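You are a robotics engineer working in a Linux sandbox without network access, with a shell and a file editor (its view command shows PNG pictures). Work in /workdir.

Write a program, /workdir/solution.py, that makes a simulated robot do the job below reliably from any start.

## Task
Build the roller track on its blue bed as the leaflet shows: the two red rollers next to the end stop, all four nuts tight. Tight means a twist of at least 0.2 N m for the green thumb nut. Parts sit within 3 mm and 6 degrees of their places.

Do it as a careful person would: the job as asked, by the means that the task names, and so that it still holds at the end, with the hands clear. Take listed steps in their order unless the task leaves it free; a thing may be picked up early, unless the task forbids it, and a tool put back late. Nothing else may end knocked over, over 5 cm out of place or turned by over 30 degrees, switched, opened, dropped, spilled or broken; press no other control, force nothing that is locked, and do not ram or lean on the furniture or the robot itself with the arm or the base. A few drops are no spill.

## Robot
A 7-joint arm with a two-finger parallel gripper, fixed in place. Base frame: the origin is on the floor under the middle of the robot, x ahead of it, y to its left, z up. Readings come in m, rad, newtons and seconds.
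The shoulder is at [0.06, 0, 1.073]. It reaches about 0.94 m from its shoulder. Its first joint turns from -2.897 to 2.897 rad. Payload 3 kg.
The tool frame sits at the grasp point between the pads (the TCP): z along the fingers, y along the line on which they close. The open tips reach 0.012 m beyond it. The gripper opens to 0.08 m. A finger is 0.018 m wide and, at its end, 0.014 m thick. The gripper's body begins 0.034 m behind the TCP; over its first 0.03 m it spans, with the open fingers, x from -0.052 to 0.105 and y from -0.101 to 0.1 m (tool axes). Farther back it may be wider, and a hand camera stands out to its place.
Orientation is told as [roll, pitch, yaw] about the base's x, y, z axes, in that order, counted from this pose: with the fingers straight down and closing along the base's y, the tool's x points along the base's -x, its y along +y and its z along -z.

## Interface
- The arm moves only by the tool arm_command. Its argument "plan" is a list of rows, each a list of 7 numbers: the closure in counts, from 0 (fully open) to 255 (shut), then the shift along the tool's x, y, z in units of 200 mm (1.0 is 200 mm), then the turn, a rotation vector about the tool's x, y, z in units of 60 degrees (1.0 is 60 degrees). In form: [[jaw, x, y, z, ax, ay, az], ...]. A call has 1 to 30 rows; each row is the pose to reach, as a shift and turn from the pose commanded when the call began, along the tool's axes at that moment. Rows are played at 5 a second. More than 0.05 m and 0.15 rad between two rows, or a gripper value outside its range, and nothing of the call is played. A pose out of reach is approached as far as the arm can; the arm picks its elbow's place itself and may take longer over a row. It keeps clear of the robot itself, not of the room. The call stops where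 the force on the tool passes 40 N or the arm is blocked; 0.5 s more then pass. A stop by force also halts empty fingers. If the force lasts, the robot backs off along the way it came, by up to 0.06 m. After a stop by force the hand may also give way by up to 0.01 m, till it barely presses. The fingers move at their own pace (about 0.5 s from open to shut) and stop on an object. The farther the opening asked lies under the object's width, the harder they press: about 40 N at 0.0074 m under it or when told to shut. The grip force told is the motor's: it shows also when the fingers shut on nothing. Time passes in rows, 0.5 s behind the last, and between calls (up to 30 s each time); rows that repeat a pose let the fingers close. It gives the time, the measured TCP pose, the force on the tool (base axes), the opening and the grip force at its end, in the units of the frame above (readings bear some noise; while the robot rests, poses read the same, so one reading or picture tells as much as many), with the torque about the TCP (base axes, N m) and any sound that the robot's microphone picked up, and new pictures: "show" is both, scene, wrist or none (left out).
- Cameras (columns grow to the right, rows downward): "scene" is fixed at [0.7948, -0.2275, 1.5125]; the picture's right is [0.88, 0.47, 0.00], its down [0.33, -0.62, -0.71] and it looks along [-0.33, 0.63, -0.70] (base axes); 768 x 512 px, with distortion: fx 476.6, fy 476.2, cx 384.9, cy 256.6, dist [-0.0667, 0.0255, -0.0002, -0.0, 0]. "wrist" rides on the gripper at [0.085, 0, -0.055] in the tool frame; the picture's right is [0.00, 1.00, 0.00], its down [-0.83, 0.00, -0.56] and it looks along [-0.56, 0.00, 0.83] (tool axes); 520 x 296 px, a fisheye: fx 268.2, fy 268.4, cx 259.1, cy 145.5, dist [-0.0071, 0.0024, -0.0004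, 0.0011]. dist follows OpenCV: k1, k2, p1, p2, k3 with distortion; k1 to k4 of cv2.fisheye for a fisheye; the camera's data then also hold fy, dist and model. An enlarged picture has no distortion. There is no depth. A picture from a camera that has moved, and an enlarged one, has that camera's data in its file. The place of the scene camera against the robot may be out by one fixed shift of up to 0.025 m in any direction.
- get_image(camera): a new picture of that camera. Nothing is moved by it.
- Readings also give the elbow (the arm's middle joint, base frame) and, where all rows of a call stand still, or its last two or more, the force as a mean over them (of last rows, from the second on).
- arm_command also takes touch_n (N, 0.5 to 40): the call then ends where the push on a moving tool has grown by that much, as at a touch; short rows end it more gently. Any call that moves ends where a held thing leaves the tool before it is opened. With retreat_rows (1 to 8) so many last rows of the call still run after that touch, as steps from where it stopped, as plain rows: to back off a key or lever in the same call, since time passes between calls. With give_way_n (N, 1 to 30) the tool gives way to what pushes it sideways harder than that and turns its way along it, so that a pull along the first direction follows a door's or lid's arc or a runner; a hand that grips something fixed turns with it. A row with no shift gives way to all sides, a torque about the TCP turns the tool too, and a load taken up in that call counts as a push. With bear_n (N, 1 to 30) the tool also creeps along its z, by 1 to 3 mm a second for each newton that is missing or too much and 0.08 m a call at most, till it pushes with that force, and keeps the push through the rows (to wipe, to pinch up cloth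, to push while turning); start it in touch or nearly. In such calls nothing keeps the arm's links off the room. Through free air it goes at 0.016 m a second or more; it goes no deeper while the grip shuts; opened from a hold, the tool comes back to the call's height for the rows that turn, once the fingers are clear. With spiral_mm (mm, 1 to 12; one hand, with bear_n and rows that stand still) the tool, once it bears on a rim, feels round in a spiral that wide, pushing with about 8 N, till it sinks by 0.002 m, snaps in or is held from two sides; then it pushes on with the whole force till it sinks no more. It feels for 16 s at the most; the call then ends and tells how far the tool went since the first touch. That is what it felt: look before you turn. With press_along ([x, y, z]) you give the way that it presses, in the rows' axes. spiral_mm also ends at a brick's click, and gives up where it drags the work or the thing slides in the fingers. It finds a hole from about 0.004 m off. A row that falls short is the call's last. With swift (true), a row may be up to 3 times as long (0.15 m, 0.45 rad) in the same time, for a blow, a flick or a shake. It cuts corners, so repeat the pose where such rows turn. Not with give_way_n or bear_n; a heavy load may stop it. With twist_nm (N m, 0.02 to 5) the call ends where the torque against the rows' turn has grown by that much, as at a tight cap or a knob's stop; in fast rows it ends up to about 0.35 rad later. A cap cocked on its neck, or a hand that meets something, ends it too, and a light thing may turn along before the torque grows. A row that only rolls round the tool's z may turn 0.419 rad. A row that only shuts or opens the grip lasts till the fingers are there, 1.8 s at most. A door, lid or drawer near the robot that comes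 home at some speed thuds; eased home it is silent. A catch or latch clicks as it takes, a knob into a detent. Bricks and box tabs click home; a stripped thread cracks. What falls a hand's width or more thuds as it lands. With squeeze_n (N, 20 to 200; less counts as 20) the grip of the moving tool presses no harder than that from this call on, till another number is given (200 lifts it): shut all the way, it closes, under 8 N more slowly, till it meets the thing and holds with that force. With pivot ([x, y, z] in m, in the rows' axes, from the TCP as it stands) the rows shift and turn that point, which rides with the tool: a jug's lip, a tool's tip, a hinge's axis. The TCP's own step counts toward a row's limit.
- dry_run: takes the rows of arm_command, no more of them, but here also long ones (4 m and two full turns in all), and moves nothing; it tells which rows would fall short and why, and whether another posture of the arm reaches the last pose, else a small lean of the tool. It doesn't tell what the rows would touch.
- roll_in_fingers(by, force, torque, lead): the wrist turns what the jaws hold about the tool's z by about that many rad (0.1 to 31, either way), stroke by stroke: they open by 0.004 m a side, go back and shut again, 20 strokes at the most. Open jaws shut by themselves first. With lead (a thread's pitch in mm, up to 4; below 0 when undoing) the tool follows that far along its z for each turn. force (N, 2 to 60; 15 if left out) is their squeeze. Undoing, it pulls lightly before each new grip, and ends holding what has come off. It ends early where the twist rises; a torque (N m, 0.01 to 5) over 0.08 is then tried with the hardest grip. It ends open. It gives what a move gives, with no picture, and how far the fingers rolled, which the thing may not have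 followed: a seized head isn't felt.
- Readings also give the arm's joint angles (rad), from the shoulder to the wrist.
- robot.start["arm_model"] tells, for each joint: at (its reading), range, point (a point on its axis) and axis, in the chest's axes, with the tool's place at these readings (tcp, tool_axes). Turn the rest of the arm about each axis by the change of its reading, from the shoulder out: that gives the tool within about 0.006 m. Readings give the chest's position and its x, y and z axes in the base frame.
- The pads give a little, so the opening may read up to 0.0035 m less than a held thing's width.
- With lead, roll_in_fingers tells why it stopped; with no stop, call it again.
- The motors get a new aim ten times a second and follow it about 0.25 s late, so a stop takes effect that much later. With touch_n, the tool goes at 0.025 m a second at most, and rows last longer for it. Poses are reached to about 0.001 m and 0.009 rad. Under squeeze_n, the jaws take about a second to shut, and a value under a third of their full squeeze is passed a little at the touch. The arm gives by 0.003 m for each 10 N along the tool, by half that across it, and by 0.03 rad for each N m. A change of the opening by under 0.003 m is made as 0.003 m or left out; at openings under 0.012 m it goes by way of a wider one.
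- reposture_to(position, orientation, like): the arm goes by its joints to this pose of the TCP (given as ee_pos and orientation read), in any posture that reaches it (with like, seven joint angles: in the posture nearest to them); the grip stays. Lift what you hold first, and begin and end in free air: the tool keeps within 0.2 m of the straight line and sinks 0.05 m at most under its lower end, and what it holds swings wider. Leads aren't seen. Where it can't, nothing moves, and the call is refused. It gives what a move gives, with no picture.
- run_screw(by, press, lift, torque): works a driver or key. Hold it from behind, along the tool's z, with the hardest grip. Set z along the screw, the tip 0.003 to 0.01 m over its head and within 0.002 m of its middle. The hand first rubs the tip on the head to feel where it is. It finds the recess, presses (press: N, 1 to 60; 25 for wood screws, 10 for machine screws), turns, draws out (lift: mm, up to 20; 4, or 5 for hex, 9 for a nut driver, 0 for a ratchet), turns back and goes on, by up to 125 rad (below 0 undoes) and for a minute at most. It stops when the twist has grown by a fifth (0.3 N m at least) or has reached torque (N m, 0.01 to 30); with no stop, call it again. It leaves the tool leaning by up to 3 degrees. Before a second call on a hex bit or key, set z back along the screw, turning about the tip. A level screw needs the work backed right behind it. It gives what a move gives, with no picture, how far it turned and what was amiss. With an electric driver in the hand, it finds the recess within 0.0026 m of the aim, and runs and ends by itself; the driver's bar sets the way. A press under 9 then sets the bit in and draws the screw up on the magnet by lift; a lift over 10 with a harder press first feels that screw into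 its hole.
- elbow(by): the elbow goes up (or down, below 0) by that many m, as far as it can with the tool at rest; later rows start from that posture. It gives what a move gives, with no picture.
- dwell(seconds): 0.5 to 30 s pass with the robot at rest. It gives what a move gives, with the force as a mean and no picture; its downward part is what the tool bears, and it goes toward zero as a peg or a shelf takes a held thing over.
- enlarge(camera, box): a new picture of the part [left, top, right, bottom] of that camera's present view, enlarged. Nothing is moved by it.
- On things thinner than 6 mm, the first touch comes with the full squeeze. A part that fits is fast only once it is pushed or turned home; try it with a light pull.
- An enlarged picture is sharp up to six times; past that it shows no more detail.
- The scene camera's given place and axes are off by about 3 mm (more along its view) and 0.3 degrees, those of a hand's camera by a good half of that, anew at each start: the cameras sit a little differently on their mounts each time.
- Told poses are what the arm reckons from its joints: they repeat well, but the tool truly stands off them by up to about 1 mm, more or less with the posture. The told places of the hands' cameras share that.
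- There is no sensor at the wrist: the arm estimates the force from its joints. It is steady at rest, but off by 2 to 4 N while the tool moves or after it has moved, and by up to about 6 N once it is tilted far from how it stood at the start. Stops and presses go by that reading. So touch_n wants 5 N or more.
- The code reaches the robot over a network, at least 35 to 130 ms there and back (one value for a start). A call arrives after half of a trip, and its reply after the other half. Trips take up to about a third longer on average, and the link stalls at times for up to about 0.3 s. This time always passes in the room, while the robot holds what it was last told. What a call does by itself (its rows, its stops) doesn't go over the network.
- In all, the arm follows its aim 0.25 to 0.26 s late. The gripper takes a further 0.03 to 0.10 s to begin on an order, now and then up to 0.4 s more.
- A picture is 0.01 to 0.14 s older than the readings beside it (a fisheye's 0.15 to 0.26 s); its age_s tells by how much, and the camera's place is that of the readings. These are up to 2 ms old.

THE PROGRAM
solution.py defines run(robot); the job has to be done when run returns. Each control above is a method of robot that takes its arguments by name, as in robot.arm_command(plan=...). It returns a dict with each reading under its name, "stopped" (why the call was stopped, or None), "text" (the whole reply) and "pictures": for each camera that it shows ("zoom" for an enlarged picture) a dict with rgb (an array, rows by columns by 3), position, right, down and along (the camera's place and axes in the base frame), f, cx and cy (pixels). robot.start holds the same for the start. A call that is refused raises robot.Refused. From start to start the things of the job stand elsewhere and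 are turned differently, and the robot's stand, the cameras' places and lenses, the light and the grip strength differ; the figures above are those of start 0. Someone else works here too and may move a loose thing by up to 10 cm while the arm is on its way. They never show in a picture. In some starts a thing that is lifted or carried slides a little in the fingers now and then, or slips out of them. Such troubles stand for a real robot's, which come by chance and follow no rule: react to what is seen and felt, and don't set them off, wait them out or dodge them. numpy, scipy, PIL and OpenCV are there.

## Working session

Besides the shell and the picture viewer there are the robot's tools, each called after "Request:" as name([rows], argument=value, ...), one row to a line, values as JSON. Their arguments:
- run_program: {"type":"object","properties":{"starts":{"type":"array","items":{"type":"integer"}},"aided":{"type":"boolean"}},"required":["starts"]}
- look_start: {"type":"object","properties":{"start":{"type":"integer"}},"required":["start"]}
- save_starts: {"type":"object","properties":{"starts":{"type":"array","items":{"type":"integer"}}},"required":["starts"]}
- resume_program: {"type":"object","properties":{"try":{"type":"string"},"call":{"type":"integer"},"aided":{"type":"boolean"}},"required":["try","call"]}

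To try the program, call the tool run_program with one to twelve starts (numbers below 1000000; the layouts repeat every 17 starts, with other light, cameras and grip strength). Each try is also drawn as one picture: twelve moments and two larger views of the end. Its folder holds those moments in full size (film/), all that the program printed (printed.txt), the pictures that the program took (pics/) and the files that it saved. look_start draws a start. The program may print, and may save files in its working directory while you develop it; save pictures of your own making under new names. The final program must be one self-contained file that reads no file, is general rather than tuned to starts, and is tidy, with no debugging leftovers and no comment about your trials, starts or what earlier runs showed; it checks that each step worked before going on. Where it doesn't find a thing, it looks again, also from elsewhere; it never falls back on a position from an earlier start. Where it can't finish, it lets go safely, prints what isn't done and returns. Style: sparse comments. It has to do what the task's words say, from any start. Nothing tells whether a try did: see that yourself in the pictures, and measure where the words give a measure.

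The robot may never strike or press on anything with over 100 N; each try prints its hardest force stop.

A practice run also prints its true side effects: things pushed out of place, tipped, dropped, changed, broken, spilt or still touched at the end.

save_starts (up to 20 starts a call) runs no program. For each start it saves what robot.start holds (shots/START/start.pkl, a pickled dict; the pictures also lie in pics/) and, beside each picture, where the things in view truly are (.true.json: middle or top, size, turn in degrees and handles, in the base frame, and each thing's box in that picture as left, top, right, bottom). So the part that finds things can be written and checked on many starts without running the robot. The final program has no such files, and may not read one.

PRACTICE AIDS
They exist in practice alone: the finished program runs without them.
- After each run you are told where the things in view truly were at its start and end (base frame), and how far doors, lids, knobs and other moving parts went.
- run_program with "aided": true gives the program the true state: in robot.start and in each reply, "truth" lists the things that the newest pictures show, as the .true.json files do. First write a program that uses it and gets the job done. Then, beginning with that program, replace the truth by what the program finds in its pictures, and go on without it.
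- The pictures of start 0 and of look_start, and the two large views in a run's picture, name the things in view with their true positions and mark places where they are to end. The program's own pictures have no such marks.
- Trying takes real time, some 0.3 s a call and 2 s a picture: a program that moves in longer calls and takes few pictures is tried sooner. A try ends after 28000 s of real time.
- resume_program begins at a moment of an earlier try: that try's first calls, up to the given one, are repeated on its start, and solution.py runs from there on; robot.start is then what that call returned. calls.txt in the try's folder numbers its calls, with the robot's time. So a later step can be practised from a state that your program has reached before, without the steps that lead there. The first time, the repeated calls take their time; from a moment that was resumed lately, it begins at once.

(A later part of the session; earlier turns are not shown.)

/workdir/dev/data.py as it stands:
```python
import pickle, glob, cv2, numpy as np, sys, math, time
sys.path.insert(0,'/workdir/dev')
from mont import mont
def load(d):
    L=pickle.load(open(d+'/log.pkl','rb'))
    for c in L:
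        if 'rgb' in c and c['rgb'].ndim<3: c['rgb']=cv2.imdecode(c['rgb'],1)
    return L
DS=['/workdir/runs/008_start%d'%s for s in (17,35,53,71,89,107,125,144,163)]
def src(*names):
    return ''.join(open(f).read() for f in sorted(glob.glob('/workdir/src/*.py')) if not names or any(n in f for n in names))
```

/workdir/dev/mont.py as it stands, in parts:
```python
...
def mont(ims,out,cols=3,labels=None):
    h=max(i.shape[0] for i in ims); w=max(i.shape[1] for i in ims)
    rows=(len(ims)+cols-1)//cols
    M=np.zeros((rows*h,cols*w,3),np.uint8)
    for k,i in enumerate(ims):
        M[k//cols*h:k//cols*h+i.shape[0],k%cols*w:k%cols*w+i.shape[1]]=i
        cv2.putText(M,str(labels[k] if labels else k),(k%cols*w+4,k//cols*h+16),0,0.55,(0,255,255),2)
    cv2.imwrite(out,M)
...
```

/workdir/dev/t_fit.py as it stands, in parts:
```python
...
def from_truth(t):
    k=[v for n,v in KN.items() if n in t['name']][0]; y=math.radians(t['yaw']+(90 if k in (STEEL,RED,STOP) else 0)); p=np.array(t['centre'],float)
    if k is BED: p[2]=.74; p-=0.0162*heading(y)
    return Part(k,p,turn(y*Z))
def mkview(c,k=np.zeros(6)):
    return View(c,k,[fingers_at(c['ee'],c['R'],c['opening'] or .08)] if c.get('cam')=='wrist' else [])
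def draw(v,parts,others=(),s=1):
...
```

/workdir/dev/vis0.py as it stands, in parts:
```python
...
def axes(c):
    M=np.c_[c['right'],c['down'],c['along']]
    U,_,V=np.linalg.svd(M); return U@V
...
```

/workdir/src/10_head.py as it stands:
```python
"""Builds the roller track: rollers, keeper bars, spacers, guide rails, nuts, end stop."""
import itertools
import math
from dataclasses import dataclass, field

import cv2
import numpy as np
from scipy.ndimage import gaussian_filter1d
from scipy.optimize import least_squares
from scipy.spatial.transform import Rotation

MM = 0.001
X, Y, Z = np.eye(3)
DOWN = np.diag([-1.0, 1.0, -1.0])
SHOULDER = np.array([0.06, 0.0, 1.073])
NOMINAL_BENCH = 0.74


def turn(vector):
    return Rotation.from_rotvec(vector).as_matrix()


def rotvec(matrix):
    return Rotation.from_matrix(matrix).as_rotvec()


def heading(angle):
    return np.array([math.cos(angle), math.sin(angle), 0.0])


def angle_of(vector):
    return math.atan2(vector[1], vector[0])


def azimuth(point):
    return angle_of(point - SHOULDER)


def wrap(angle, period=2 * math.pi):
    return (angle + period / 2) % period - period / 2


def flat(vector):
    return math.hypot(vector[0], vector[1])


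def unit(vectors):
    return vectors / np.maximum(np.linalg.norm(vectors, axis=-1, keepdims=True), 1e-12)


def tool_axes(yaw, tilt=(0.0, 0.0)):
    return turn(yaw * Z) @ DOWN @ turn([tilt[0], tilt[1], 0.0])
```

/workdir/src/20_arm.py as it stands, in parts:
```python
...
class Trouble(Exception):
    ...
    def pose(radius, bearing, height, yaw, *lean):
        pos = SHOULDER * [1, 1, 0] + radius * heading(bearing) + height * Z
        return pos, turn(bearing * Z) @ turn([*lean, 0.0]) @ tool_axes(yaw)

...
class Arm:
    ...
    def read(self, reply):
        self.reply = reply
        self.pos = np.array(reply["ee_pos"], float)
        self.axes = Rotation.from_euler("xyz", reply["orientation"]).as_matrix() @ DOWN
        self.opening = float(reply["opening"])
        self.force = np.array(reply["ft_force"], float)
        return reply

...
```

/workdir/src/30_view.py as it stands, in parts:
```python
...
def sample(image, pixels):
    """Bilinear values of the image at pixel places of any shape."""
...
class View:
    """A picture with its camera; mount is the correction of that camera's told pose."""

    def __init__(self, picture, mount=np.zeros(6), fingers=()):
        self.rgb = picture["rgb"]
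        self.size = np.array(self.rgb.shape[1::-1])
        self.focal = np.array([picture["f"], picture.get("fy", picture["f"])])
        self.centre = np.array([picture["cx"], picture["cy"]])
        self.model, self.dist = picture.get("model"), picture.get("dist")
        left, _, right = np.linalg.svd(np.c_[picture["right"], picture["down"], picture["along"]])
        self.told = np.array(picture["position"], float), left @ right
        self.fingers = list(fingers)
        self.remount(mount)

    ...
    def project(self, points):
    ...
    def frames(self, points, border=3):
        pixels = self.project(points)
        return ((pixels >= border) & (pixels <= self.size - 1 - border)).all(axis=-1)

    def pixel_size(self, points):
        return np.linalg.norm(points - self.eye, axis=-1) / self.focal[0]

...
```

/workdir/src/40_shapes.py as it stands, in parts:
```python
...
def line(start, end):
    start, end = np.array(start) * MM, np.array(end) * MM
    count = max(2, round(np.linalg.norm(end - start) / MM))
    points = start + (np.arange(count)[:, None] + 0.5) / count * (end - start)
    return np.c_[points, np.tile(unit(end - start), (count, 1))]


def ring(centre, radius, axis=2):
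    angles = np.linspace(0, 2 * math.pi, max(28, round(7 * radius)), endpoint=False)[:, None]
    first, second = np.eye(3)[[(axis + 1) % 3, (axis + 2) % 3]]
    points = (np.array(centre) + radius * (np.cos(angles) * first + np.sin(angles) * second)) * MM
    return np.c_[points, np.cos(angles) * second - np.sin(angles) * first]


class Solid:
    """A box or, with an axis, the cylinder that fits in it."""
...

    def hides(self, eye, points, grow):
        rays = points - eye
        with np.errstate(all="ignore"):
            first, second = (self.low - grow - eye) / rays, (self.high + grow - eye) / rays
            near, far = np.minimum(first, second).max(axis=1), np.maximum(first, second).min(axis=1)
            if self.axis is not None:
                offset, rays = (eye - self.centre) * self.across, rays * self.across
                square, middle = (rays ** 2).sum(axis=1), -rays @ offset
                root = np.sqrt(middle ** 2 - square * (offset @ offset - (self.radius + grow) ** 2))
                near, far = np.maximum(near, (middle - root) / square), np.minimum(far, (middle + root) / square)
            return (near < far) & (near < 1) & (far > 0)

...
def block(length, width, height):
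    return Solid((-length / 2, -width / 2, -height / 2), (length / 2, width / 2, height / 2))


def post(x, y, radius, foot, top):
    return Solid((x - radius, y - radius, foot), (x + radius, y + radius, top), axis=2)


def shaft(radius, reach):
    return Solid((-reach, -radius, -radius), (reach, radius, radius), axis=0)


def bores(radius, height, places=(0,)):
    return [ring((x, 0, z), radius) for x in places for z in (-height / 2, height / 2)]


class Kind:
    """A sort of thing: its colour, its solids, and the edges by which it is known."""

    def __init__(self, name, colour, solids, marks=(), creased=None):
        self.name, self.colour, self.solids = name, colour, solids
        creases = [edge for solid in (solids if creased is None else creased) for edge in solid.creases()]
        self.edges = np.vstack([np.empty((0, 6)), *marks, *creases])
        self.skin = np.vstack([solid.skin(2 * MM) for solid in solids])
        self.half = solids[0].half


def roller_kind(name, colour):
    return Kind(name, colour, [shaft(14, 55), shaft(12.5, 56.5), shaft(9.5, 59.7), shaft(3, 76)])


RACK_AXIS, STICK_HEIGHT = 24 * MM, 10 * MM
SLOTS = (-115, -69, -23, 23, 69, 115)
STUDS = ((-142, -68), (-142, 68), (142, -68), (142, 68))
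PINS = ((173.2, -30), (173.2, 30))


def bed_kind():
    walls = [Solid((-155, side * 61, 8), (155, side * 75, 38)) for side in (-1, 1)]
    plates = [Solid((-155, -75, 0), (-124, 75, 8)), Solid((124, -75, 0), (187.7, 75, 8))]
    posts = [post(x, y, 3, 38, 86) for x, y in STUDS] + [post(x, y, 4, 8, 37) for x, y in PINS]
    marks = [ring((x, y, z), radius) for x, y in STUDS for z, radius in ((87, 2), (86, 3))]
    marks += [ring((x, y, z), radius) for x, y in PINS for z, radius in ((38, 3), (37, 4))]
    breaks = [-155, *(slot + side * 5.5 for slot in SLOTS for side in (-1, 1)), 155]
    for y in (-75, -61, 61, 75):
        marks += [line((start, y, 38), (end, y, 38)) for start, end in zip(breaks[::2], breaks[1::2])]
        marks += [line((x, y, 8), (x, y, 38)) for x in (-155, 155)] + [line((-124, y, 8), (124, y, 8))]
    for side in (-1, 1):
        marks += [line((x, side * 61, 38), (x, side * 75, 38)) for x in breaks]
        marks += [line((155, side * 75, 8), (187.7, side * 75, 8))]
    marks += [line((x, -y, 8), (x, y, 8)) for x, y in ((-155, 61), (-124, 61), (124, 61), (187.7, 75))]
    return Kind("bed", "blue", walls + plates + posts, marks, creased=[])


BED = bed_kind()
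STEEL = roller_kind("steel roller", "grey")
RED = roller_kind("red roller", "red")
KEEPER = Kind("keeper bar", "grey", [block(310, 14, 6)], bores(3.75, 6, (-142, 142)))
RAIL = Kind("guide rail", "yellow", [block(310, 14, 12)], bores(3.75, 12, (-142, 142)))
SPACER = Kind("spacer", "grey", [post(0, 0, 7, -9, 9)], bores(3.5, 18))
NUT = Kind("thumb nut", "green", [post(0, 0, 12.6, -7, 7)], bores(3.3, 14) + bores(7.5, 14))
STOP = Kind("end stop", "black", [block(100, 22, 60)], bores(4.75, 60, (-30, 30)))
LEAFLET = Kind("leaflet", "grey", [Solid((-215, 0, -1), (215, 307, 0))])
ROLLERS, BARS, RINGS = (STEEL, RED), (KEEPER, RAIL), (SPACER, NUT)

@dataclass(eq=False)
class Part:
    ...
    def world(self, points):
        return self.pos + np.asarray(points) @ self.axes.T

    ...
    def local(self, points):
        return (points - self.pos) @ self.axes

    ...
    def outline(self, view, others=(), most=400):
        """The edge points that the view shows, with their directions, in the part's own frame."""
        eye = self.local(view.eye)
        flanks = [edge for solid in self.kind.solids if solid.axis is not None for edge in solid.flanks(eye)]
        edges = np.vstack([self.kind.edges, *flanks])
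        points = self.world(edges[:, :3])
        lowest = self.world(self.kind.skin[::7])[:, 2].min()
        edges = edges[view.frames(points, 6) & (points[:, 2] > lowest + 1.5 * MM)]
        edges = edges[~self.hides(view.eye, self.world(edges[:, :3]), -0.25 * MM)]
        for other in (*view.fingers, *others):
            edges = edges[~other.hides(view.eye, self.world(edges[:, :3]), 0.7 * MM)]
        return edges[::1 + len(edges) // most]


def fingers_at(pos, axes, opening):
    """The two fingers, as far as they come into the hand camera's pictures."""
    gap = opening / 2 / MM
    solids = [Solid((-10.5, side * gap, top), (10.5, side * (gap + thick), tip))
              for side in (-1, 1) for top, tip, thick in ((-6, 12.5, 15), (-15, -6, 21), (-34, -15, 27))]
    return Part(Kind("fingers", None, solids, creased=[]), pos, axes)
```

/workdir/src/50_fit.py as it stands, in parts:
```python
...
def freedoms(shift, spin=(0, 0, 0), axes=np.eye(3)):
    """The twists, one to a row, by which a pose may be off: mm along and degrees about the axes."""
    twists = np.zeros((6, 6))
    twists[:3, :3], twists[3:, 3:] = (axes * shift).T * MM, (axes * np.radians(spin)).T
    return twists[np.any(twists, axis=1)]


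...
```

View /workdir/tmp/a.png

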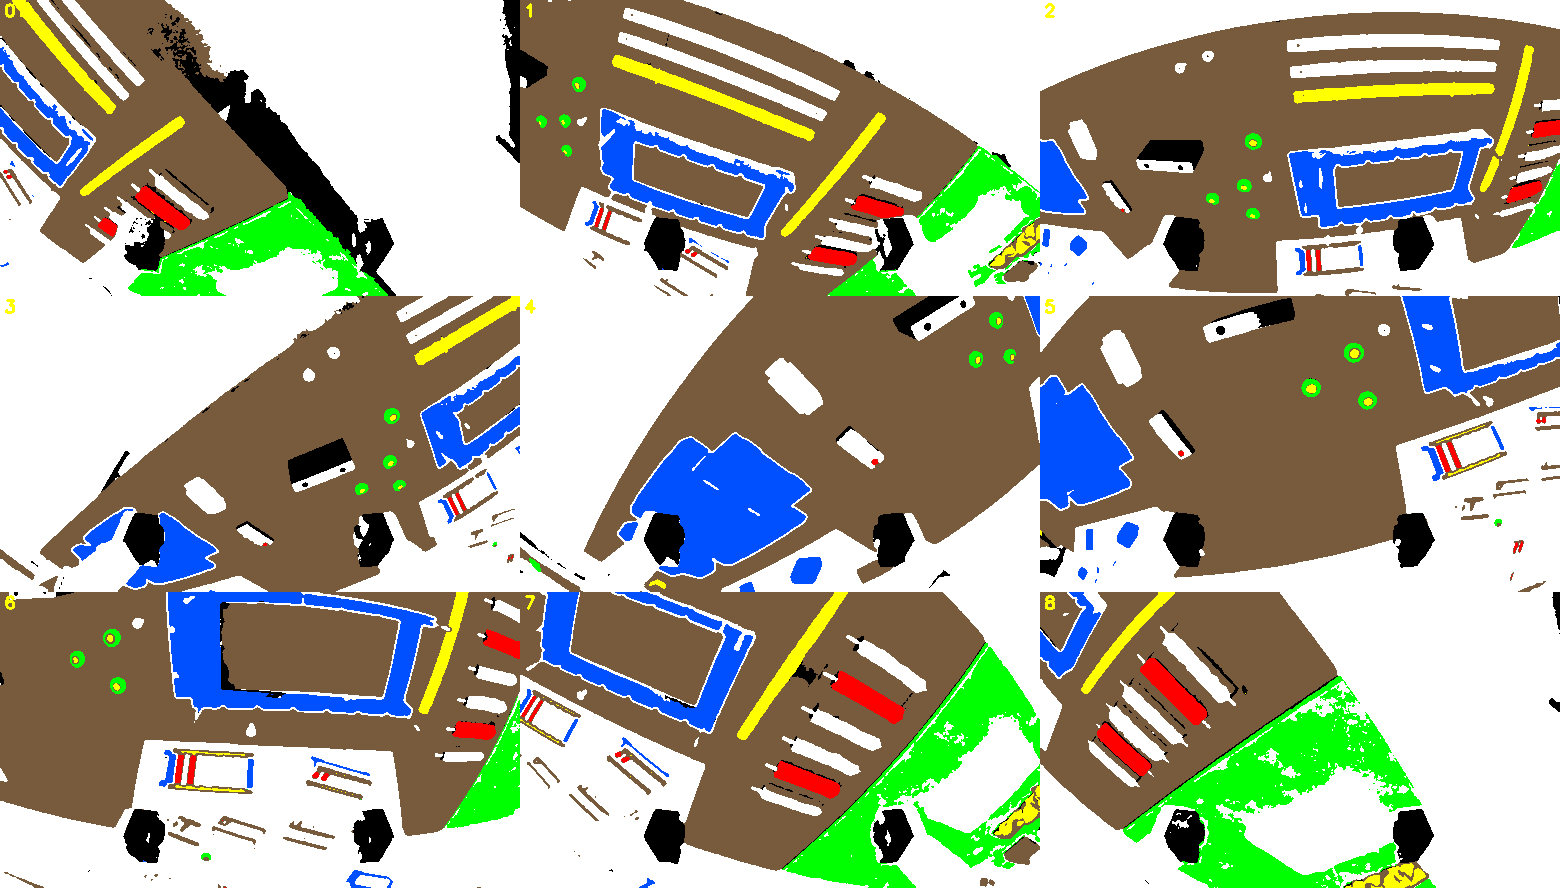

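```bash
cd /workdir && cat > src/55_chart.py <<'E'


# ---------------------------------------------------------------- finding things by their colour

WOOD = np.array([4.7, 0.17, -0.37])
HUES = {"wood": (0.0, 0.0), "grey": (-0.17, 0.30), "red": (0.8, 0.23), "yellow": (0.02, -0.85),
        "blue": (-0.48, 0.65), "green": (-0.6, 0.0)}


def wood_tone(views):
    tones = np.vstack([view.tones(1.0)[::4, ::4].reshape(-1, 3) for view in views])
    tone = WOOD
    for width in (0.2, 0.14, 0.1):
        alike = np.linalg.norm(tones[:, 1:] - tone[1:], axis=1) < width
        tone = np.median(tones[alike], axis=0) if alike.any() else tone
    return tone


def colour_masks(view, wood):
    tones = view.tones(0.7) - wood
    nearest = np.argmin([np.linalg.norm(tones[..., 1:] - hue, axis=2) for hue in HUES.values()], axis=0)
    masks = {colour: nearest == index for index, colour in enumerate(HUES)}
    masks["black"] = (masks["grey"] & (tones[..., 0] < -0.6)) | (masks["wood"] & (tones[..., 0] < -1.4))
    masks["grey"] &= tones[..., 0] > -1.3
    masks["paper"] = ~masks["wood"]
    return masks


def covered(view, parts):
    """The pixels that these parts take up, with a little to spare."""
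    mask = np.zeros(view.rgb.shape[:2], np.uint8)
    for part in parts:
        points = part.world(part.kind.skin)
        points = points[view.frames(points, 0)]
        if len(points):
            dots = np.zeros_like(mask)
            dots[tuple(np.round(view.project(points)[:, ::-1]).astype(int).T)] = 1
            size = 1 + 2 * math.ceil(1.5 * MM / view.pixel_size(points).min())
            mask |= cv2.dilate(dots, np.ones((size, size)))
    return mask > 0


def resting_poses(kind):
    """How a loose thing may lie: the height of its middle over the bench, and its axes."""
    level, rolled, tipped = np.eye(3), turn(math.pi / 2 * X), turn(math.pi / 2 * Y)
    if kind is BED:
        return [(0.0, level)]
    if kind is LEAFLET:
        return [(0.0, turn(math.radians(60) * X))]
    if kind in ROLLERS:
        return [(RACK_AXIS, level)]
    if kind in BARS:
        return [(STICK_HEIGHT + kind.half[2], level)]
    return [(kind.half[2], level)]


class Chart:
    """The views' colours laid onto level planes over the bench."""

    def __init__(self, views, centre, span, cell=2 * MM):
        self.views, self.cell = views, cell
        self.wood = wood_tone(views)
        self.masks = [colour_masks(view, self.wood) for view in views]
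        self.unknown = [~covered(view, view.fingers) for view in views]
        steps = np.arange(-span, span, cell)
        self.places = centre + np.dstack([*np.meshgrid(steps, steps), np.zeros((len(steps),) * 2)])
        self.bare = self.layer("wood", 0.0)
        self.on_bench = cv2.blur(self.bare, (round(0.07 / cell),) * 2) > 0.2

    def explain(self, parts):
        for view, unknown in zip(self.views, self.unknown):
            unknown &= ~covered(view, parts)

    def layer(self, colour, height):
        """For each place the share of the views that show the colour there."""
        points = self.places + height * Z
        total = np.zeros((*points.shape[:2], 2))
        for view, masks, unknown in zip(self.views, self.masks, self.unknown):
            image = np.float32(np.dstack([masks[colour] & unknown, unknown]))
            shown = cv2.remap(image, np.float32(view.project(points)), None, cv2.INTER_LINEAR)
            total += shown * (MM / view.pixel_size(points))[..., None] ** 3
        return np.float32(total[..., 0] / (total[..., 1] + 1e-3))

    def stencil(self, skin):
        """Rewards the colour on a thing's footprint and punishes it in a band around."""
        half = math.ceil((np.abs(skin[:, :2]).max() + 12 * MM) / self.cell)

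        def distance(points):
            outside = np.ones((2 * half + 1,) * 2, np.uint8)
            outside[tuple(np.round(points[:, 1::-1] / self.cell + half).astype(int).T)] = 0
            return cv2.distanceTransform(cv2.medianBlur(outside, 3), cv2.DIST_L2, 3) * self.cell

        low = distance(skin[skin[:, 2] < 0.04])
        inside, band = low == 0, (distance(skin) > 3.5 * MM) & (low < 10.5 * MM)
        return np.float32(inside / inside.sum() - band / band.sum())

    def candidates(self, kind, height, axes, count, within=True):
        """The best matches of the kind's footprint, each with its score."""
        skin = kind.skin @ axes.T
        layer = self.layer(kind.colour, height + (0.015 if kind in (BED, LEAFLET) else 0.7 * skin[:, 2].max()))
        size = np.abs(skin[:, :2]).max(axis=0)
        period, step = (2 * math.pi, 0.06) if kind in (BED, LEAFLET) else (math.pi, min(0.4, 5 * MM / size.max()))
        best, best_yaw = np.zeros_like(layer), np.zeros(layer.shape)
        for yaw in [0.0] if kind in RINGS and axes[2, 2] > 0.9 else np.arange(0, period, step):
            score = cv2.filter2D(layer, -1, self.stencil(skin @ turn(yaw * Z).T), borderType=cv2.BORDER_CONSTANT)
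            best_yaw[score > best] = yaw
            best = np.maximum(best, score)
        best *= self.on_bench & within
        found = []
        while len(found) < count and best.max() > 0.2:
            peak = np.unravel_index(best.argmax(), best.shape)
            spin = turn(best_yaw[peak] * Z)
            found.append((Part(kind, self.places[peak] + height * Z, spin @ axes), float(best[peak])))
            best[(np.abs((self.places - self.places[peak]) @ spin)[..., :2] < size * [1.6, 1] + 9 * MM).all(axis=2)] = 0
        return found
E
sed -i 's/LEAFLET = Kind("leaflet", "grey"/LEAFLET = Kind("leaflet", "paper"/' src/40_shapes.py
cat > dev/t_det.py <<'E'
exec(open('/workdir/dev/t_fit.py').read().split("if __name__")[0])
ims=[]
for di in map(int,sys.argv[1:]):
    d=DS[di]; L=load(d); P=[from_truth(t) for t in L[0]['truth']]
    V=[mkview(c) for c in L if c.get('tag')=='survey']
    t0=time.time()
    ch=Chart(V,SHOULDER*[1,1,0]+.74*Z+.5*heading(azimuth(P[0].pos)),.62); known=[]; print(d[-3:])
    for k in (BED,LEAFLET,RED,STEEL,KEEPER,RAIL,STOP,NUT,SPACER):
        t=time.time(); out=[]; R=[]
        w=True
        if k is LEAFLET:
            rel=ch.places-known[0].pos; w=(np.linalg.norm(rel,axis=2)<.36)&(rel@heading(azimuth(known[0].pos))>.05)
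        for h,ax in resting_poses(k):
            for p,s in ch.candidates(k,h,ax,{BED:1,LEAFLET:2,RED:3,KEEPER:3,RAIL:3,STOP:2}.get(k,6),w):
                T=[q for q in P if q.kind is k]
                yawax=turn(angle_of(p.axes[:,0])*Z)
                free=freedoms((70,15,0),(0,0,3),yawax) if k is LEAFLET else freedoms((8,8,0),(0,0,0 if k in RINGS else 6 if k in ROLLERS+(STOP,) else 2),yawax)
                p,q=fit(p,V,free,known)
                e=min([flat(q_.pos-p.pos) for q_ in T]+[1])
                out.append(f'{s:.2f}/{q:.2f}'+(f'[{e*1e3:.0f}]' if e<.03 else 'x')); R.append((s+q,p))
        if k in (BED,LEAFLET): known.append(max(R,key=lambda r:r[0])[1]); ch.explain(known[-1:])
        print('  ',k.name[:6],' '.join(out),f'{time.time()-t:.0f}s')
    ims+=[draw(V[i],known,known) for i in (2,5,6)]
mont(ims,'/workdir/tmp/a.png',3)
E
(python3 dev/t_det.py 0 2 4 6 > tmp/o1.txt &  python3 dev/t_det.py 1 3 5 7 8 > tmp/o2.txt; wait); cat tmp/o1.txt tmp/o2.txt
```

```text
t17
   bed 0.48/0.77[4] 6s
   leafle 0.72/0.58x 0.45/0.46x 13s
   red ro 0.76/0.72[4] 0.69/0.69[7] 0.23/0.51x 5s
   steel  0.80/0.66[9] 0.73/0.60[11] 0.73/0.76[12] 0.70/0.74[3] 0.60/0.47x 0.54/0.52x 8s
   keeper 0.98/0.94[3] 0.97/0.94[3] 0.69/0.59x 6s
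   guide  0.75/0.99[3] 0.75/0.99[3] 0.31/0.35x 7s
   end st 0.63/0.34x 0.61/0.90[3] 3s
   thumb  0.69/0.83x 0.69/0.78x 0.67/0.83x 0.61/0.86x 0.42/0.49x 0.34/0.51x 3s
   spacer 0.92/0.97[3] 0.88/0.93[4] 0.88/0.97[4] 0.81/0.91[6] 0.75/0.77x 0.74/0.51x 2s
t53
   bed 0.56/0.77[3] 7s
   leafle 0.73/0.69x 0.30/0.77x 11s
   red ro 0.78/0.71[2] 0.77/0.62[3] 0.21/0.49x 5s
   steel  0.78/0.58[7] 0.76/0.69[11] 0.75/0.73[10] 0.73/0.58[6] 0.61/0.46x 0.49/0.40x 7s
   keeper 0.98/0.99[2] 0.97/0.99[2] 0.61/0.55x 5s
   guide  0.86/0.98[2] 0.80/0.98[2] 0.28/0.24x 5s
   end st 0.65/0.91[3] 0.58/0.32x 3s
   thumb  0.79/0.80x 0.74/0.79x 0.69/0.78x 0.52/0.76x 0.37/0.49x 0.36/0.27x 3s
   spacer 0.93/0.97[2] 0.89/0.86[2] 0.85/0.80[2] 0.81/0.89[2] 0.75/0.61x 0.75/0.71x 3s
t89
   bed 0.44/0.75[3] 4s
   leafle 0.69/0.81x 0.41/0.42x 10s
   red ro 0.75/0.69[4] 0.68/0.66[4] 0.23/0.53x 5s
   steel  0.74/0.65[10] 0.73/0.61[12] 0.72/0.62[6] 0.71/0.73[11] 0.58/0.51x 0.51/0.44x 7s
   keeper 0.89/0.78[4] 0.88/0.79[3] 0.72/0.77x 4s
   guide  0.76/0.86[3] 0.68/0.86[3] 0.36/0.32x 6s
   end st 0.57/0.90[3] 0.49/0.31x 3s
   thumb  0.72/0.85x 0.71/0.82x 0.69/0.84x 0.62/0.79x 0.26/0.32x 0.26/0.44x 2s
   spacer 0.89/0.96[3] 0.85/0.92[3] 0.85/0.92[3] 0.70/0.81x 0.70/0.79x 0.70/0.77x 2s
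125
   bed 0.49/0.13x 6s
   leafle 0.59/0.14x 0.37/0.16x 8s
   red ro 0.77/0.73[5] 0.70/0.58[6] 0.24/0.55x 5s
   steel  0.81/0.68[12] 0.77/0.74[13] 0.75/0.62[11] 0.72/0.73[12] 0.50/0.49x 0.50/0.66x 7s
   keeper 0.90/0.91[5] 0.90/0.89[4] 0.54/0.56x 5s
   guide  0.79/0.96[4] 0.67/0.95[4] 0.23/0.56[16] 5s
   end st 0.55/0.92[3] 0.40/0.23x 3s
   thumb  0.72/0.80x 0.70/0.82x 0.64/0.84x 0.59/0.81x 0.45/0.48x 0.33/0.32x 3s
   spacer 0.88/0.97[4] 0.83/0.92[3] 0.82/0.90[5] 0.81/0.89[4] 0.72/0.74x 0.72/0.71x 2s
t35
   bed 0.50/0.81[2] 5s
   leafle 0.70/0.62x 0.33/0.46x 13s
   red ro 0.79/0.74[2] 0.71/0.70[2] 0.21/0.54x 5s
   steel  0.80/0.64[7] 0.76/0.72[11] 0.73/0.79[3] 0.73/0.83[2] 0.67/0.50x 0.50/0.15x 7s
   keeper 0.97/0.94[2] 0.97/0.92[2] 0.45/0.00x 5s
   guide  0.78/0.97[2] 0.71/0.97[2] 0.24/0.34x 6s
   end st 0.56/0.98[2] 0.51/0.38x 3s
   thumb  0.73/0.83x 0.71/0.83x 0.70/0.84x 0.66/0.84x 0.49/0.51x 0.28/0.48x 3s
   spacer 0.82/0.95[2] 0.81/0.91[2] 0.79/0.94[2] 0.77/0.92[3] 0.75/0.77x 0.73/0.73x 3s
t71
   bed 0.55/0.82[2] 6s
   leafle 0.72/0.74x 0.31/0.95x 7s
   red ro 0.78/0.72[3] 0.69/0.69[3] 0.23/0.56[29] 5s
   steel  0.80/0.68[3] 0.76/0.77[2] 0.75/0.65[3] 0.71/0.72[2] 0.59/0.26x 0.58/0.19x 6s
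   keeper 0.95/1.00[2] 0.95/0.99[2] 0.60/0.50x 5s
   guide  0.91/0.99[2] 0.62/0.43[7] 0.22/0.66x 5s
   end st 0.68/0.96[3] 0.44/0.39[19] 3s
   thumb  0.71/0.79x 0.68/0.85x 0.68/0.85x 0.64/0.86x 0.45/0.54x 0.35/0.42x 3s
   spacer 0.97/0.97[3] 0.95/0.97[3] 0.95/0.97[3] 0.85/0.94[3] 0.75/0.75x 0.74/0.68x 2s
107
   bed 0.52/0.80[2] 5s
   leafle 0.77/0.65x 0.26/0.36x 9s
   red ro 0.78/0.70[2] 0.70/0.66[3] 0.22/0.49[28] 6s
   steel  0.79/0.64[5] 0.73/0.71[6] 0.73/0.74[2] 0.71/0.77[2] 0.58/0.38x 0.54/0.38x 8s
   keeper 0.96/0.87[3] 0.94/0.88[2] 0.37/0.63x 5s
   guide  0.79/0.92[3] 0.64/0.50[7] 0.24/0.20x 5s
   end st 0.64/0.86[4] 0.64/0.30x 2s
   thumb  0.76/0.81x 0.70/0.80x 0.67/0.79x 0.62/0.79x 0.38/0.52x 0.33/0.40x 3s
   spacer 0.95/0.98[3] 0.92/0.98[4] 0.92/0.98[3] 0.92/0.95[3] 0.73/0.79x 0.73/0.80x 3s
144
   bed 0.57/0.75[2] 6s
   leafle 0.76/0.89x 0.33/0.21x 6s
   red ro 0.82/0.69[2] 0.81/0.60[2] 0.21/0.49x 4s
   steel  0.79/0.60[6] 0.75/0.68[10] 0.74/0.70[10] 0.73/0.65[10] 0.67/0.58x 0.54/0.40x 7s
   keeper 0.97/0.86[2] 0.96/0.87[2] 0.47/0.59x 4s
   guide  0.85/0.88[2] 0.80/0.86[3] 0.25/0.24x 4s
   end st 0.58/0.94[3] 0.48/0.67x 2s
   thumb  0.77/0.73x 0.71/0.76x 0.63/0.74x 0.60/0.78x 0.50/0.51x 0.35/0.31x 2s
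   spacer 0.94/0.94[3] 0.93/0.93[3] 0.88/0.85[2] 0.87/0.89[3] 0.73/0.59x 0.73/0.73x 2s
163
   bed 0.61/0.76[3] 5s
   leafle 0.74/0.69x 0.30/0.36x 10s
   red ro 0.82/0.76[3] 0.78/0.67[4] 0.20/0.50[30] 5s
   steel  0.75/0.61[10] 0.74/0.70[10] 0.71/0.74[3] 0.69/0.74[3] 0.65/0.35x 0.61/0.50x 7s
   keeper 0.96/0.96[4] 0.80/0.98[4] 0.43/0.61x 4s
   guide  0.96/0.94[3] 0.93/0.86[7] 0.21/0.52x 5s
   end st 0.62/0.91[3] 0.36/0.38x 3s
   thumb  0.70/0.79x 0.67/0.75x 0.66/0.75x 0.66/0.80x 0.47/0.58x 0.34/0.34x 3s
   spacer 0.89/0.95[3] 0.85/0.69x 0.84/0.90[3] 0.80/0.88[3] 0.76/0.92[3] 0.71/0.63x 2s
```

View /workdir/tmp/a.png

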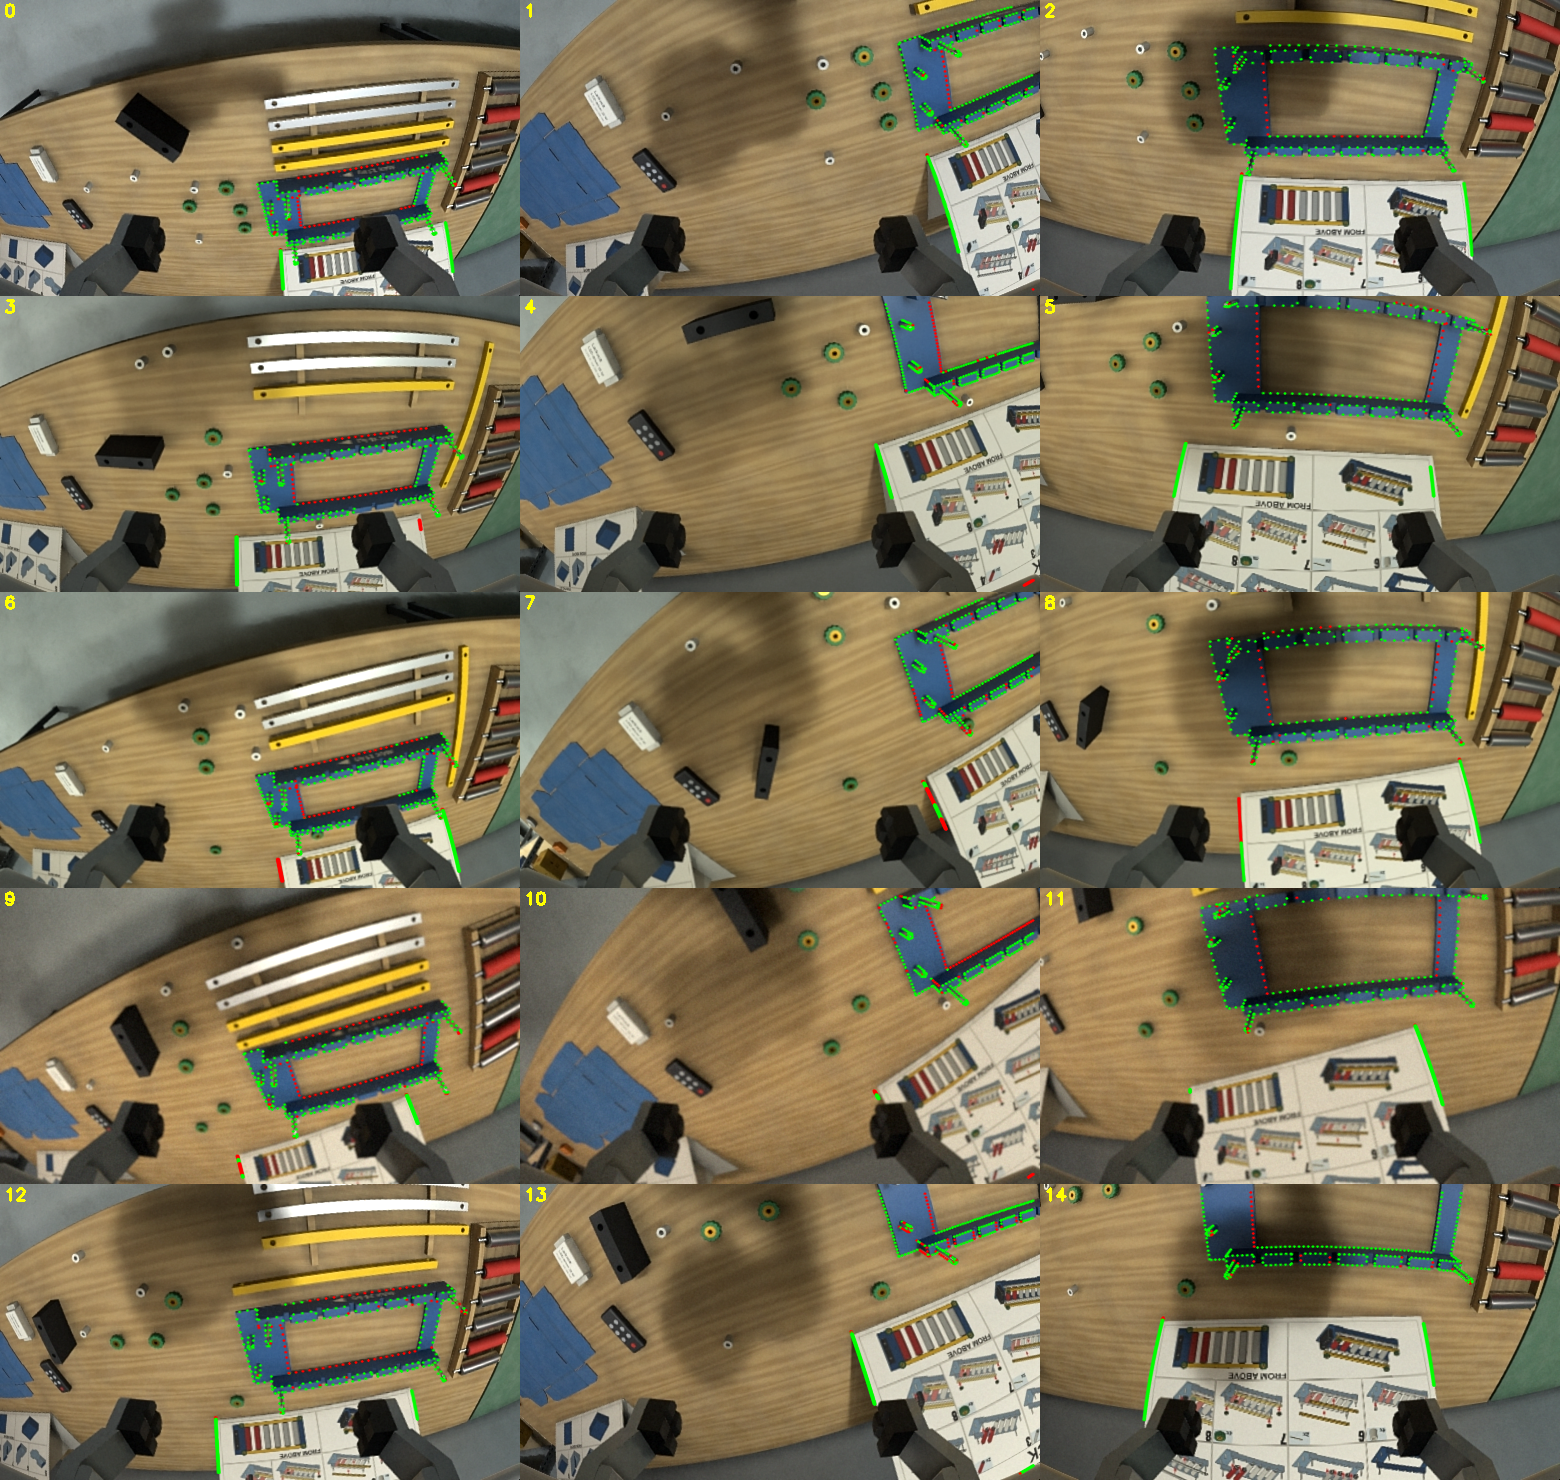

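```bash
cd /workdir && cat > dev/t_bed.py <<'E'
exec(open('/workdir/dev/t_fit.py').read().split("if __name__")[0])
for d in DS[:9]:
    L=load(d); P=[from_truth(t) for t in L[0]['truth']]
    V=[mkview(c) for c in L if c.get('tag')=='bed']; S=[mkview(c) for c in L if c.get('tag')=='survey']
    b,q=fit(P[0],V,freedoms((4,4,3),(0,0,1)))
    out=[]
    for name,a,e,dirn in (('p-',(-124,-40,8),(-124,40,8),X),('p+',(124,-40,8),(124,40,8),X),('e-',(-155,-40,8),(-155,40,8),X),('e+',(187.7,-40,8),(187.7,40,8),X)):
        ed=line(a,e); v=V[0]; offs=np.arange(-8,8,.1)
        pts=b.world(ed[None,:,:3]+offs[:,None,None]*MM*dirn)
        t=sample(v.tones(.6),v.project(pts)).mean(axis=1); g=np.abs(np.gradient(gaussian_filter1d(t[:,2],4)))
        out.append(f'{name} {a[0]+offs[g.argmax()]:.1f}')
    b,_=fit(b,[S[2]],freedoms((4,4,0),(0,0,1))); v=S[2]; side=np.sign(b.local(v.eye)[1])
    ed=line((-100,side*75,8),(100,side*75,8)); offs=np.arange(-14,8,.1)
    t=sample(v.tones(.6),v.project(b.world(ed[None,:,:3]+offs[:,None,None]*MM*Z))).mean(axis=1); g=np.abs(np.gradient(gaussian_filter1d(t[:,2],4)))
    print(d[-3:],f'{q:.2f} z{b.pos[2]:.4f}',*out,'wall low',round(8+offs[g.argmax()],1),np.round(P[0].local(V[0].eye)*1e3))
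L=load(DS[1]); c=[c for c in L if c.get('tag')=='bed'][0]
cv2.imwrite('tmp/a.png',cv2.resize(c['rgb'][...,::-1],None,fx=2.5,fy=2.5,interpolation=cv2.INTER_CUBIC))
E
python3 dev/t_bed.py
```

```text
t17 0.86 z0.7374 p- -118.5 p+ 118.7 e- -154.9 e+ 187.8 wall low 8.0 [ 15. -84. 245.]
t35 0.88 z0.7410 p- -118.3 p+ 118.8 e- -154.8 e+ 187.8 wall low 8.1 [ 16. -86. 245.]
t53 0.81 z0.7390 p- -118.5 p+ 118.7 e- -155.0 e+ 188.0 wall low 9.3 [ 15. -86. 246.]
t71 0.83 z0.7402 p- -118.3 p+ 118.8 e- -154.7 e+ 187.7 wall low 7.8 [ 16. -85. 245.]
t89 0.86 z0.7393 p- -118.4 p+ 118.9 e- -154.5 e+ 188.3 wall low 8.0 [ 17. -84. 244.]
107 0.85 z0.7399 p- -118.4 p+ 118.7 e- -154.9 e+ 187.6 wall low 8.1 [ 16. -84. 246.]
125 0.84 z0.7392 p- -118.3 p+ 118.7 e- -154.7 e+ 188.2 wall low 7.8 [ 16. -85. 246.]
144 0.83 z0.7394 p- -118.4 p+ 118.5 e- -155.0 e+ 188.2 wall low 10.2 [ 17. -86. 245.]
163 0.86 z0.7418 p- -118.3 p+ 118.8 e- -154.8 e+ 187.8 wall low 9.8 [ 18. -86. 244.]
```

View /workdir/tmp/a.png

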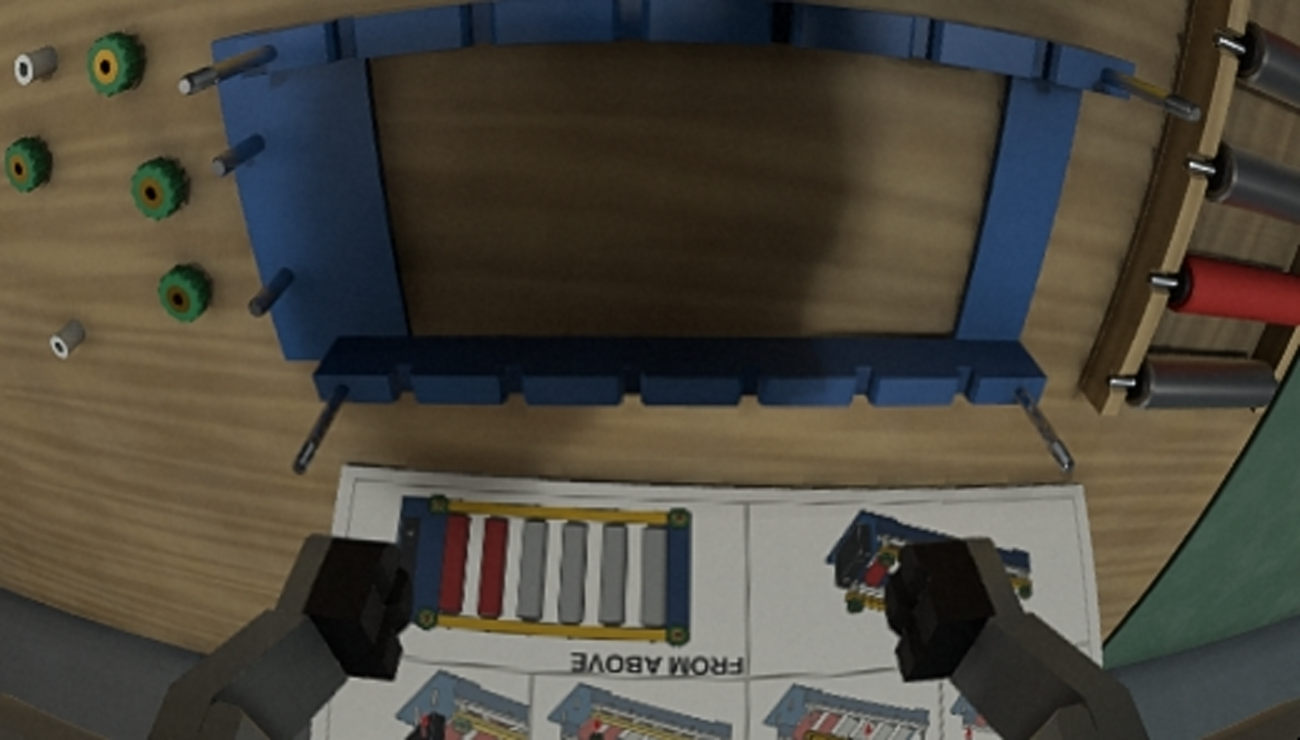

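```bash
cd /workdir && python3 - <<'E'
s=open('src/40_shapes.py').read()
a=s.index('class Kind:'); b=s.index('@dataclass(eq=False)')
s=s[:a]+'''class Kind:
    """A sort of thing: its colour, its solids, and the edges by which it is known.

    The finger tips reach to depth under its middle; the jaws open by slack beyond its width.
    """

    def __init__(self, name, colour, solids, marks=(), creased=True, depth=0.0, slack=0.0):
        self.name, self.colour, self.solids = name, colour, solids
        creases = [edge for solid in solids for edge in solid.creases()] if creased else []
        self.edges = np.vstack([np.empty((0, 6)), *marks, *creases])
        self.skin = np.vstack([solid.skin(2 * MM) for solid in solids])
        self.cloud = self.skin[np.unique(np.floor(self.skin / (3 * MM) + 0.5), axis=0, return_index=True)[1]]
        self.half = solids[0].half
        self.extent = np.abs(self.skin).max(axis=0)
        self.width, self.depth, self.slack = 2 * self.half[1], depth * MM, slack * MM


def roller_kind(name, colour):
    return Kind(name, colour, [shaft(14, 55), shaft(12.5, 56.5), shaft(9.5, 59.7), shaft(3, 76)], depth=9, slack=12)


RACK_AXIS, STICK_HEIGHT = 24 * MM, 10 * MM
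SLOTS = (-115, -69, -23, 23, 69, 115)
STUDS = ((-142, -68), (-142, 68), (142, -68), (142, 68))
PINS = ((173.2, -30), (173.2, 30))
WALL_TOP, STUD_TOP = 38, 87


def bed_kind():
    walls = [Solid((-155, side * 61, 8), (155, side * 75, WALL_TOP)) for side in (-1, 1)]
    plates = [Solid((-155, -75, 0), (-122.5, 75, 8)), Solid((122.5, -75, 0), (187.8, 75, 8))]
    posts = [post(x, y, 3, WALL_TOP, STUD_TOP - 1) for x, y in STUDS] + [post(x, y, 4, 8, WALL_TOP - 1) for x, y in PINS]
    marks = [ring((x, y, STUD_TOP - chamfer), 2 + chamfer) for x, y in STUDS for chamfer in (0, 1)]
    marks += [ring((x, y, WALL_TOP - chamfer), 3 + chamfer) for x, y in PINS for chamfer in (0, 1)]
    breaks = [-155, *(slot + side * 5.5 for slot in SLOTS for side in (-1, 1)), 155]
    for y in (-75, -61, 61, 75):
        marks += [line((start, y, WALL_TOP), (end, y, WALL_TOP)) for start, end in zip(breaks[::2], breaks[1::2])]
        marks += [line((x, y, 8), (x, y, WALL_TOP)) for x in (-155, 155)]
    for side in (-1, 1):
        marks += [line((x, side * 61, WALL_TOP), (x, side * 75, WALL_TOP)) for x in breaks]
        marks += [line((155, side * 75, 8), (187.8, side * 75, 8))]
    marks += [line((x, -y, 8), (x, y, 8)) for x, y in ((-155, 61), (187.8, 75))]
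    return Kind("bed", "blue", walls + plates + posts, marks, creased=False)


BED = bed_kind()
STEEL = roller_kind("steel roller", "grey")
RED = roller_kind("red roller", "red")
KEEPER = Kind("keeper bar", "grey", [block(310, 14, 6)], bores(3.75, 6, (-142, 142)), depth=8, slack=6)
RAIL = Kind("guide rail", "yellow", [block(310, 14, 12)], bores(3.75, 12, (-142, 142)), depth=9, slack=6)
SPACER = Kind("spacer", "grey", [post(0, 0, 7, -9, 9)], bores(3.5, 18), depth=7.5, slack=12)
NUT = Kind("thumb nut", "green", [post(0, 0, 13, -7, 7)], bores(3.3, 14) + bores(7.5, 14), depth=5.5, slack=12)
STOP = Kind("end stop", "black", [block(100, 22, 60)], bores(4.75, 60, (-30, 30)), depth=-10, slack=14)
LEAFLET = Kind("leaflet", "paper", [Solid((-215, 0, -0.5), (215, 307, 0))], [line((-215, 2, 0), (215, 2, 0))])
CRADLE = Kind("rack", None, [Solid((-73, -28, -24), (73, 28, -18)), Solid((-73, -28, -24), (-61, 28, 4)),
                             Solid((61, -28, -24), (73, 28, 4))], creased=False)
ROLLERS, BARS, RINGS = (STEEL, RED), (KEEPER, RAIL), (SPACER, NUT)


'''+s[b:]
s=s.replace('''    def hides(self, eye, points, grow):
        eye, points = self.local(eye)''','''    def placed(self, pos, axes):
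        """This part, given in some frame, once that frame has the pose."""
        return Part(self.kind, pos + axes @ self.pos, axes @ self.axes)

    def seen_from(self, pos, axes):
        return Part(self.kind, (self.pos - pos) @ axes, axes.T @ self.axes)

    def hides(self, eye, points, grow):
        eye, points = self.local(eye)''')
a=s.index('def fingers_at')
s=s[:a]+'''@functools.lru_cache(maxsize=None)
def hand_kind(gap):
    """The fingers and the palm, as far as they come into the hand camera's pictures."""
    solids = [Solid((-9.5, side * gap, top), (9.5, side * (gap + thick), tip))
              for side in (-1, 1) for top, tip, thick in ((-6, 12.5, 15), (-15, -6, 21), (-34, -15, 27))]
    return Kind("hand", None, solids + [Solid((-20, -100, -44), (20, 100, -34))], creased=False)


def hand_at(pos, axes, opening):
    return Part(hand_kind(round(opening / MM) / 2), pos, axes)


def seat(kind, x, y, z, yaw=0.0):
    return Part(kind, np.array([x, y, z]) * MM, turn(yaw * Z))


# The leaflet's steps, as places on the bed. Its x runs toward the end stop.
SEATS = ([seat(STEEL, x, 0, 34, math.pi / 2) for x in SLOTS[:4]]
         + [seat(RED, x, 0, 34, math.pi / 2) for x in SLOTS[4:]]
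         + [seat(KEEPER, 0, y, 41) for y in (-68, 68)]
         + [seat(SPACER, x, y, 53) for x, y in STUDS]
         + [seat(RAIL, 0, y, 68) for y in (-68, 68)]
         + [seat(NUT, x, y, 81) for x, y in STUDS]
         + [seat(STOP, PINS[0][0], 0, 38, math.pi / 2)])
'''
s=s.replace("(*view.fingers, *others)","(*view.blinds, *others)")
open('src/40_shapes.py','w').write(s)
s=open('src/30_view.py').read()
s=s.replace('fingers=()','blinds=()').replace('self.fingers = list(fingers)','self.blinds = list(blinds)')
s=s.replace('''"""A picture with its camera; mount is the correction of that camera's told pose."""''','''"""A picture with its camera. Mount corrects the camera's told pose; blinds block its sight."""''')
open('src/30_view.py','w').write(s)
s=open('src/55_chart.py').read().replace('view.fingers','view.blinds'); open('src/55_chart.py','w').write(s)
s=open('src/10_head.py').read().replace('import itertools','import copy\nimport functools\nimport itertools').replace('dataclass, field','dataclass'); open('src/10_head.py','w').write(s)
s=open('dev/t_fit.py').read().replace('fingers_at','hand_at'); open('dev/t_fit.py','w').write(s)
E
cat dev/m3.py dev/m4.py
```

```text
def run(robot):
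    a = Arm(robot); B = 0.74; H = B + 0.17
    yaw = math.radians(-44)
    def snap(tag):
        r = robot.enlarge(camera='wrist', box=[190, 150, 330, 290])
    def pick(p, R, op):
        a.jaw = 255 * (1 - op / 0.08)
        a.travel(p + 0.03 * Z, R, H); a.trim(p + 0.03 * Z, R); a.move(p, step=0.01); a.set_opening(0.0); a.shift(0.03 * Z, step=0.01)
    def spin(by, dz=0.0, rate=0.4, **kw):
        n = math.ceil(abs(by) / rate); p, R = a.aim
        return a.play([(p - dz * k / n * Z, R @ turn(by * k / n * Z)) for k in range(1, n + 1)], **kw)
    n, s = (0.412, 0.314), (0.4422, 0.4013)
    p = np.array([*n, B + 0.014])
    pick(p, tool_axes(yaw + math.pi / 2), 0.04)
    q = np.array([*s, B + 0.087 + 0.014]); R = tool_axes(azimuth(q) + 3.3)
    h = q + 0.003 * Z
    a.travel(h, R, H)
    a.trim(h, R); a.touch(-0.008 * Z)
    a.play([a.aim] * 3, bear_n=8, spiral_mm=3); a.aim = a.pos, a.axes
    say('IN', fm((a.pos - q) * 1e3)); snap('')
    c = a.pos.copy(); z = c[2]; total = 0; tight = 0
    for k in range(16):
        for j in range(2):
            R0 = a.axes
            st = spin(2.5, 2.5 / 6.283 * MM, twist_nm=0.35)
            total += rotvec(R0.T @ a.axes)[2]
            say('STROKE', k, j, f'{total:.1f}', fm((a.pos - c) * 1e3), fm(a.force), a.reply['ft_torque'][2], a.opening, st and st[:70])
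            if st: tight = 1; break
        if tight: break
        a.set_opening(0.034)
        spin(-5.0); a.free([a.aim], 2)
        a.set_opening(0.0)
    snap('')
    a.set_opening(0.034); a.move(a.aim[0], tool_axes(azimuth(q) + 2.0)); say('base', a.reply['ft_torque'][2]); snap(''); a.set_opening(0.0)
    R0 = a.axes
    for k in range(40):
        spin(0.035); a.play([a.aim] * 2)
        say('STEP', k, f'{rotvec(R0.T @ a.aim[1])[2]:.3f} {rotvec(R0.T @ a.axes)[2]:.3f}', a.reply['ft_torque'][2], a.opening, fm(a.force), a.reply.get('sound'))
        if k % 13 == 0: snap('')
    a.set_opening(0.034); a.shift(0.04 * Z); snap('')

def run(robot):
    a = Arm(robot); a.jaw = 255 * (1 - 0.034 / 0.08)
    def snap(): robot.enlarge(camera='wrist', box=[215, 190, 305, 280])
    def spin(by, dz=0.0, rate=0.4, **kw):
        n = math.ceil(abs(by) / rate); p, R = a.aim
        return a.play([(p - dz * k / n * Z, R @ turn(by * k / n * Z)) for k in range(1, n + 1)], **kw)
    p, R = a.pos.copy(), tool_axes(azimuth(a.pos) + 2.0)
    for sign, tq, rate in [(1, .3, .03), (1, .45, .03), (1, .6, .03), (1, .75, .03), (1, .9, .03), (1, 1.1, .03), (1, .6, .1), (1, .8, .1), (1, 1.0, .1), (1, 1.3, .1), (-1, .2, .03), (-1, .3, .03), (-1, .4, .03), (-1, .5, .03), (-1, .6, .03), (-1, .8, .03)]:
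        a.set_opening(0.034); a.move(p, R); snap(); a.set_opening(0.0); R0 = a.axes
        st = spin(sign * 0.8, rate=rate, twist_nm=tq)
        say('TQ', sign, tq, rate, f'{rotvec(R0.T @ a.axes)[2]:.3f}', a.reply['ft_torque'][2], a.opening, bool(st), a.reply.get('sound'))
    a.set_opening(0.034); a.move(p, R); snap(); a.shift(0.04 * Z)
```

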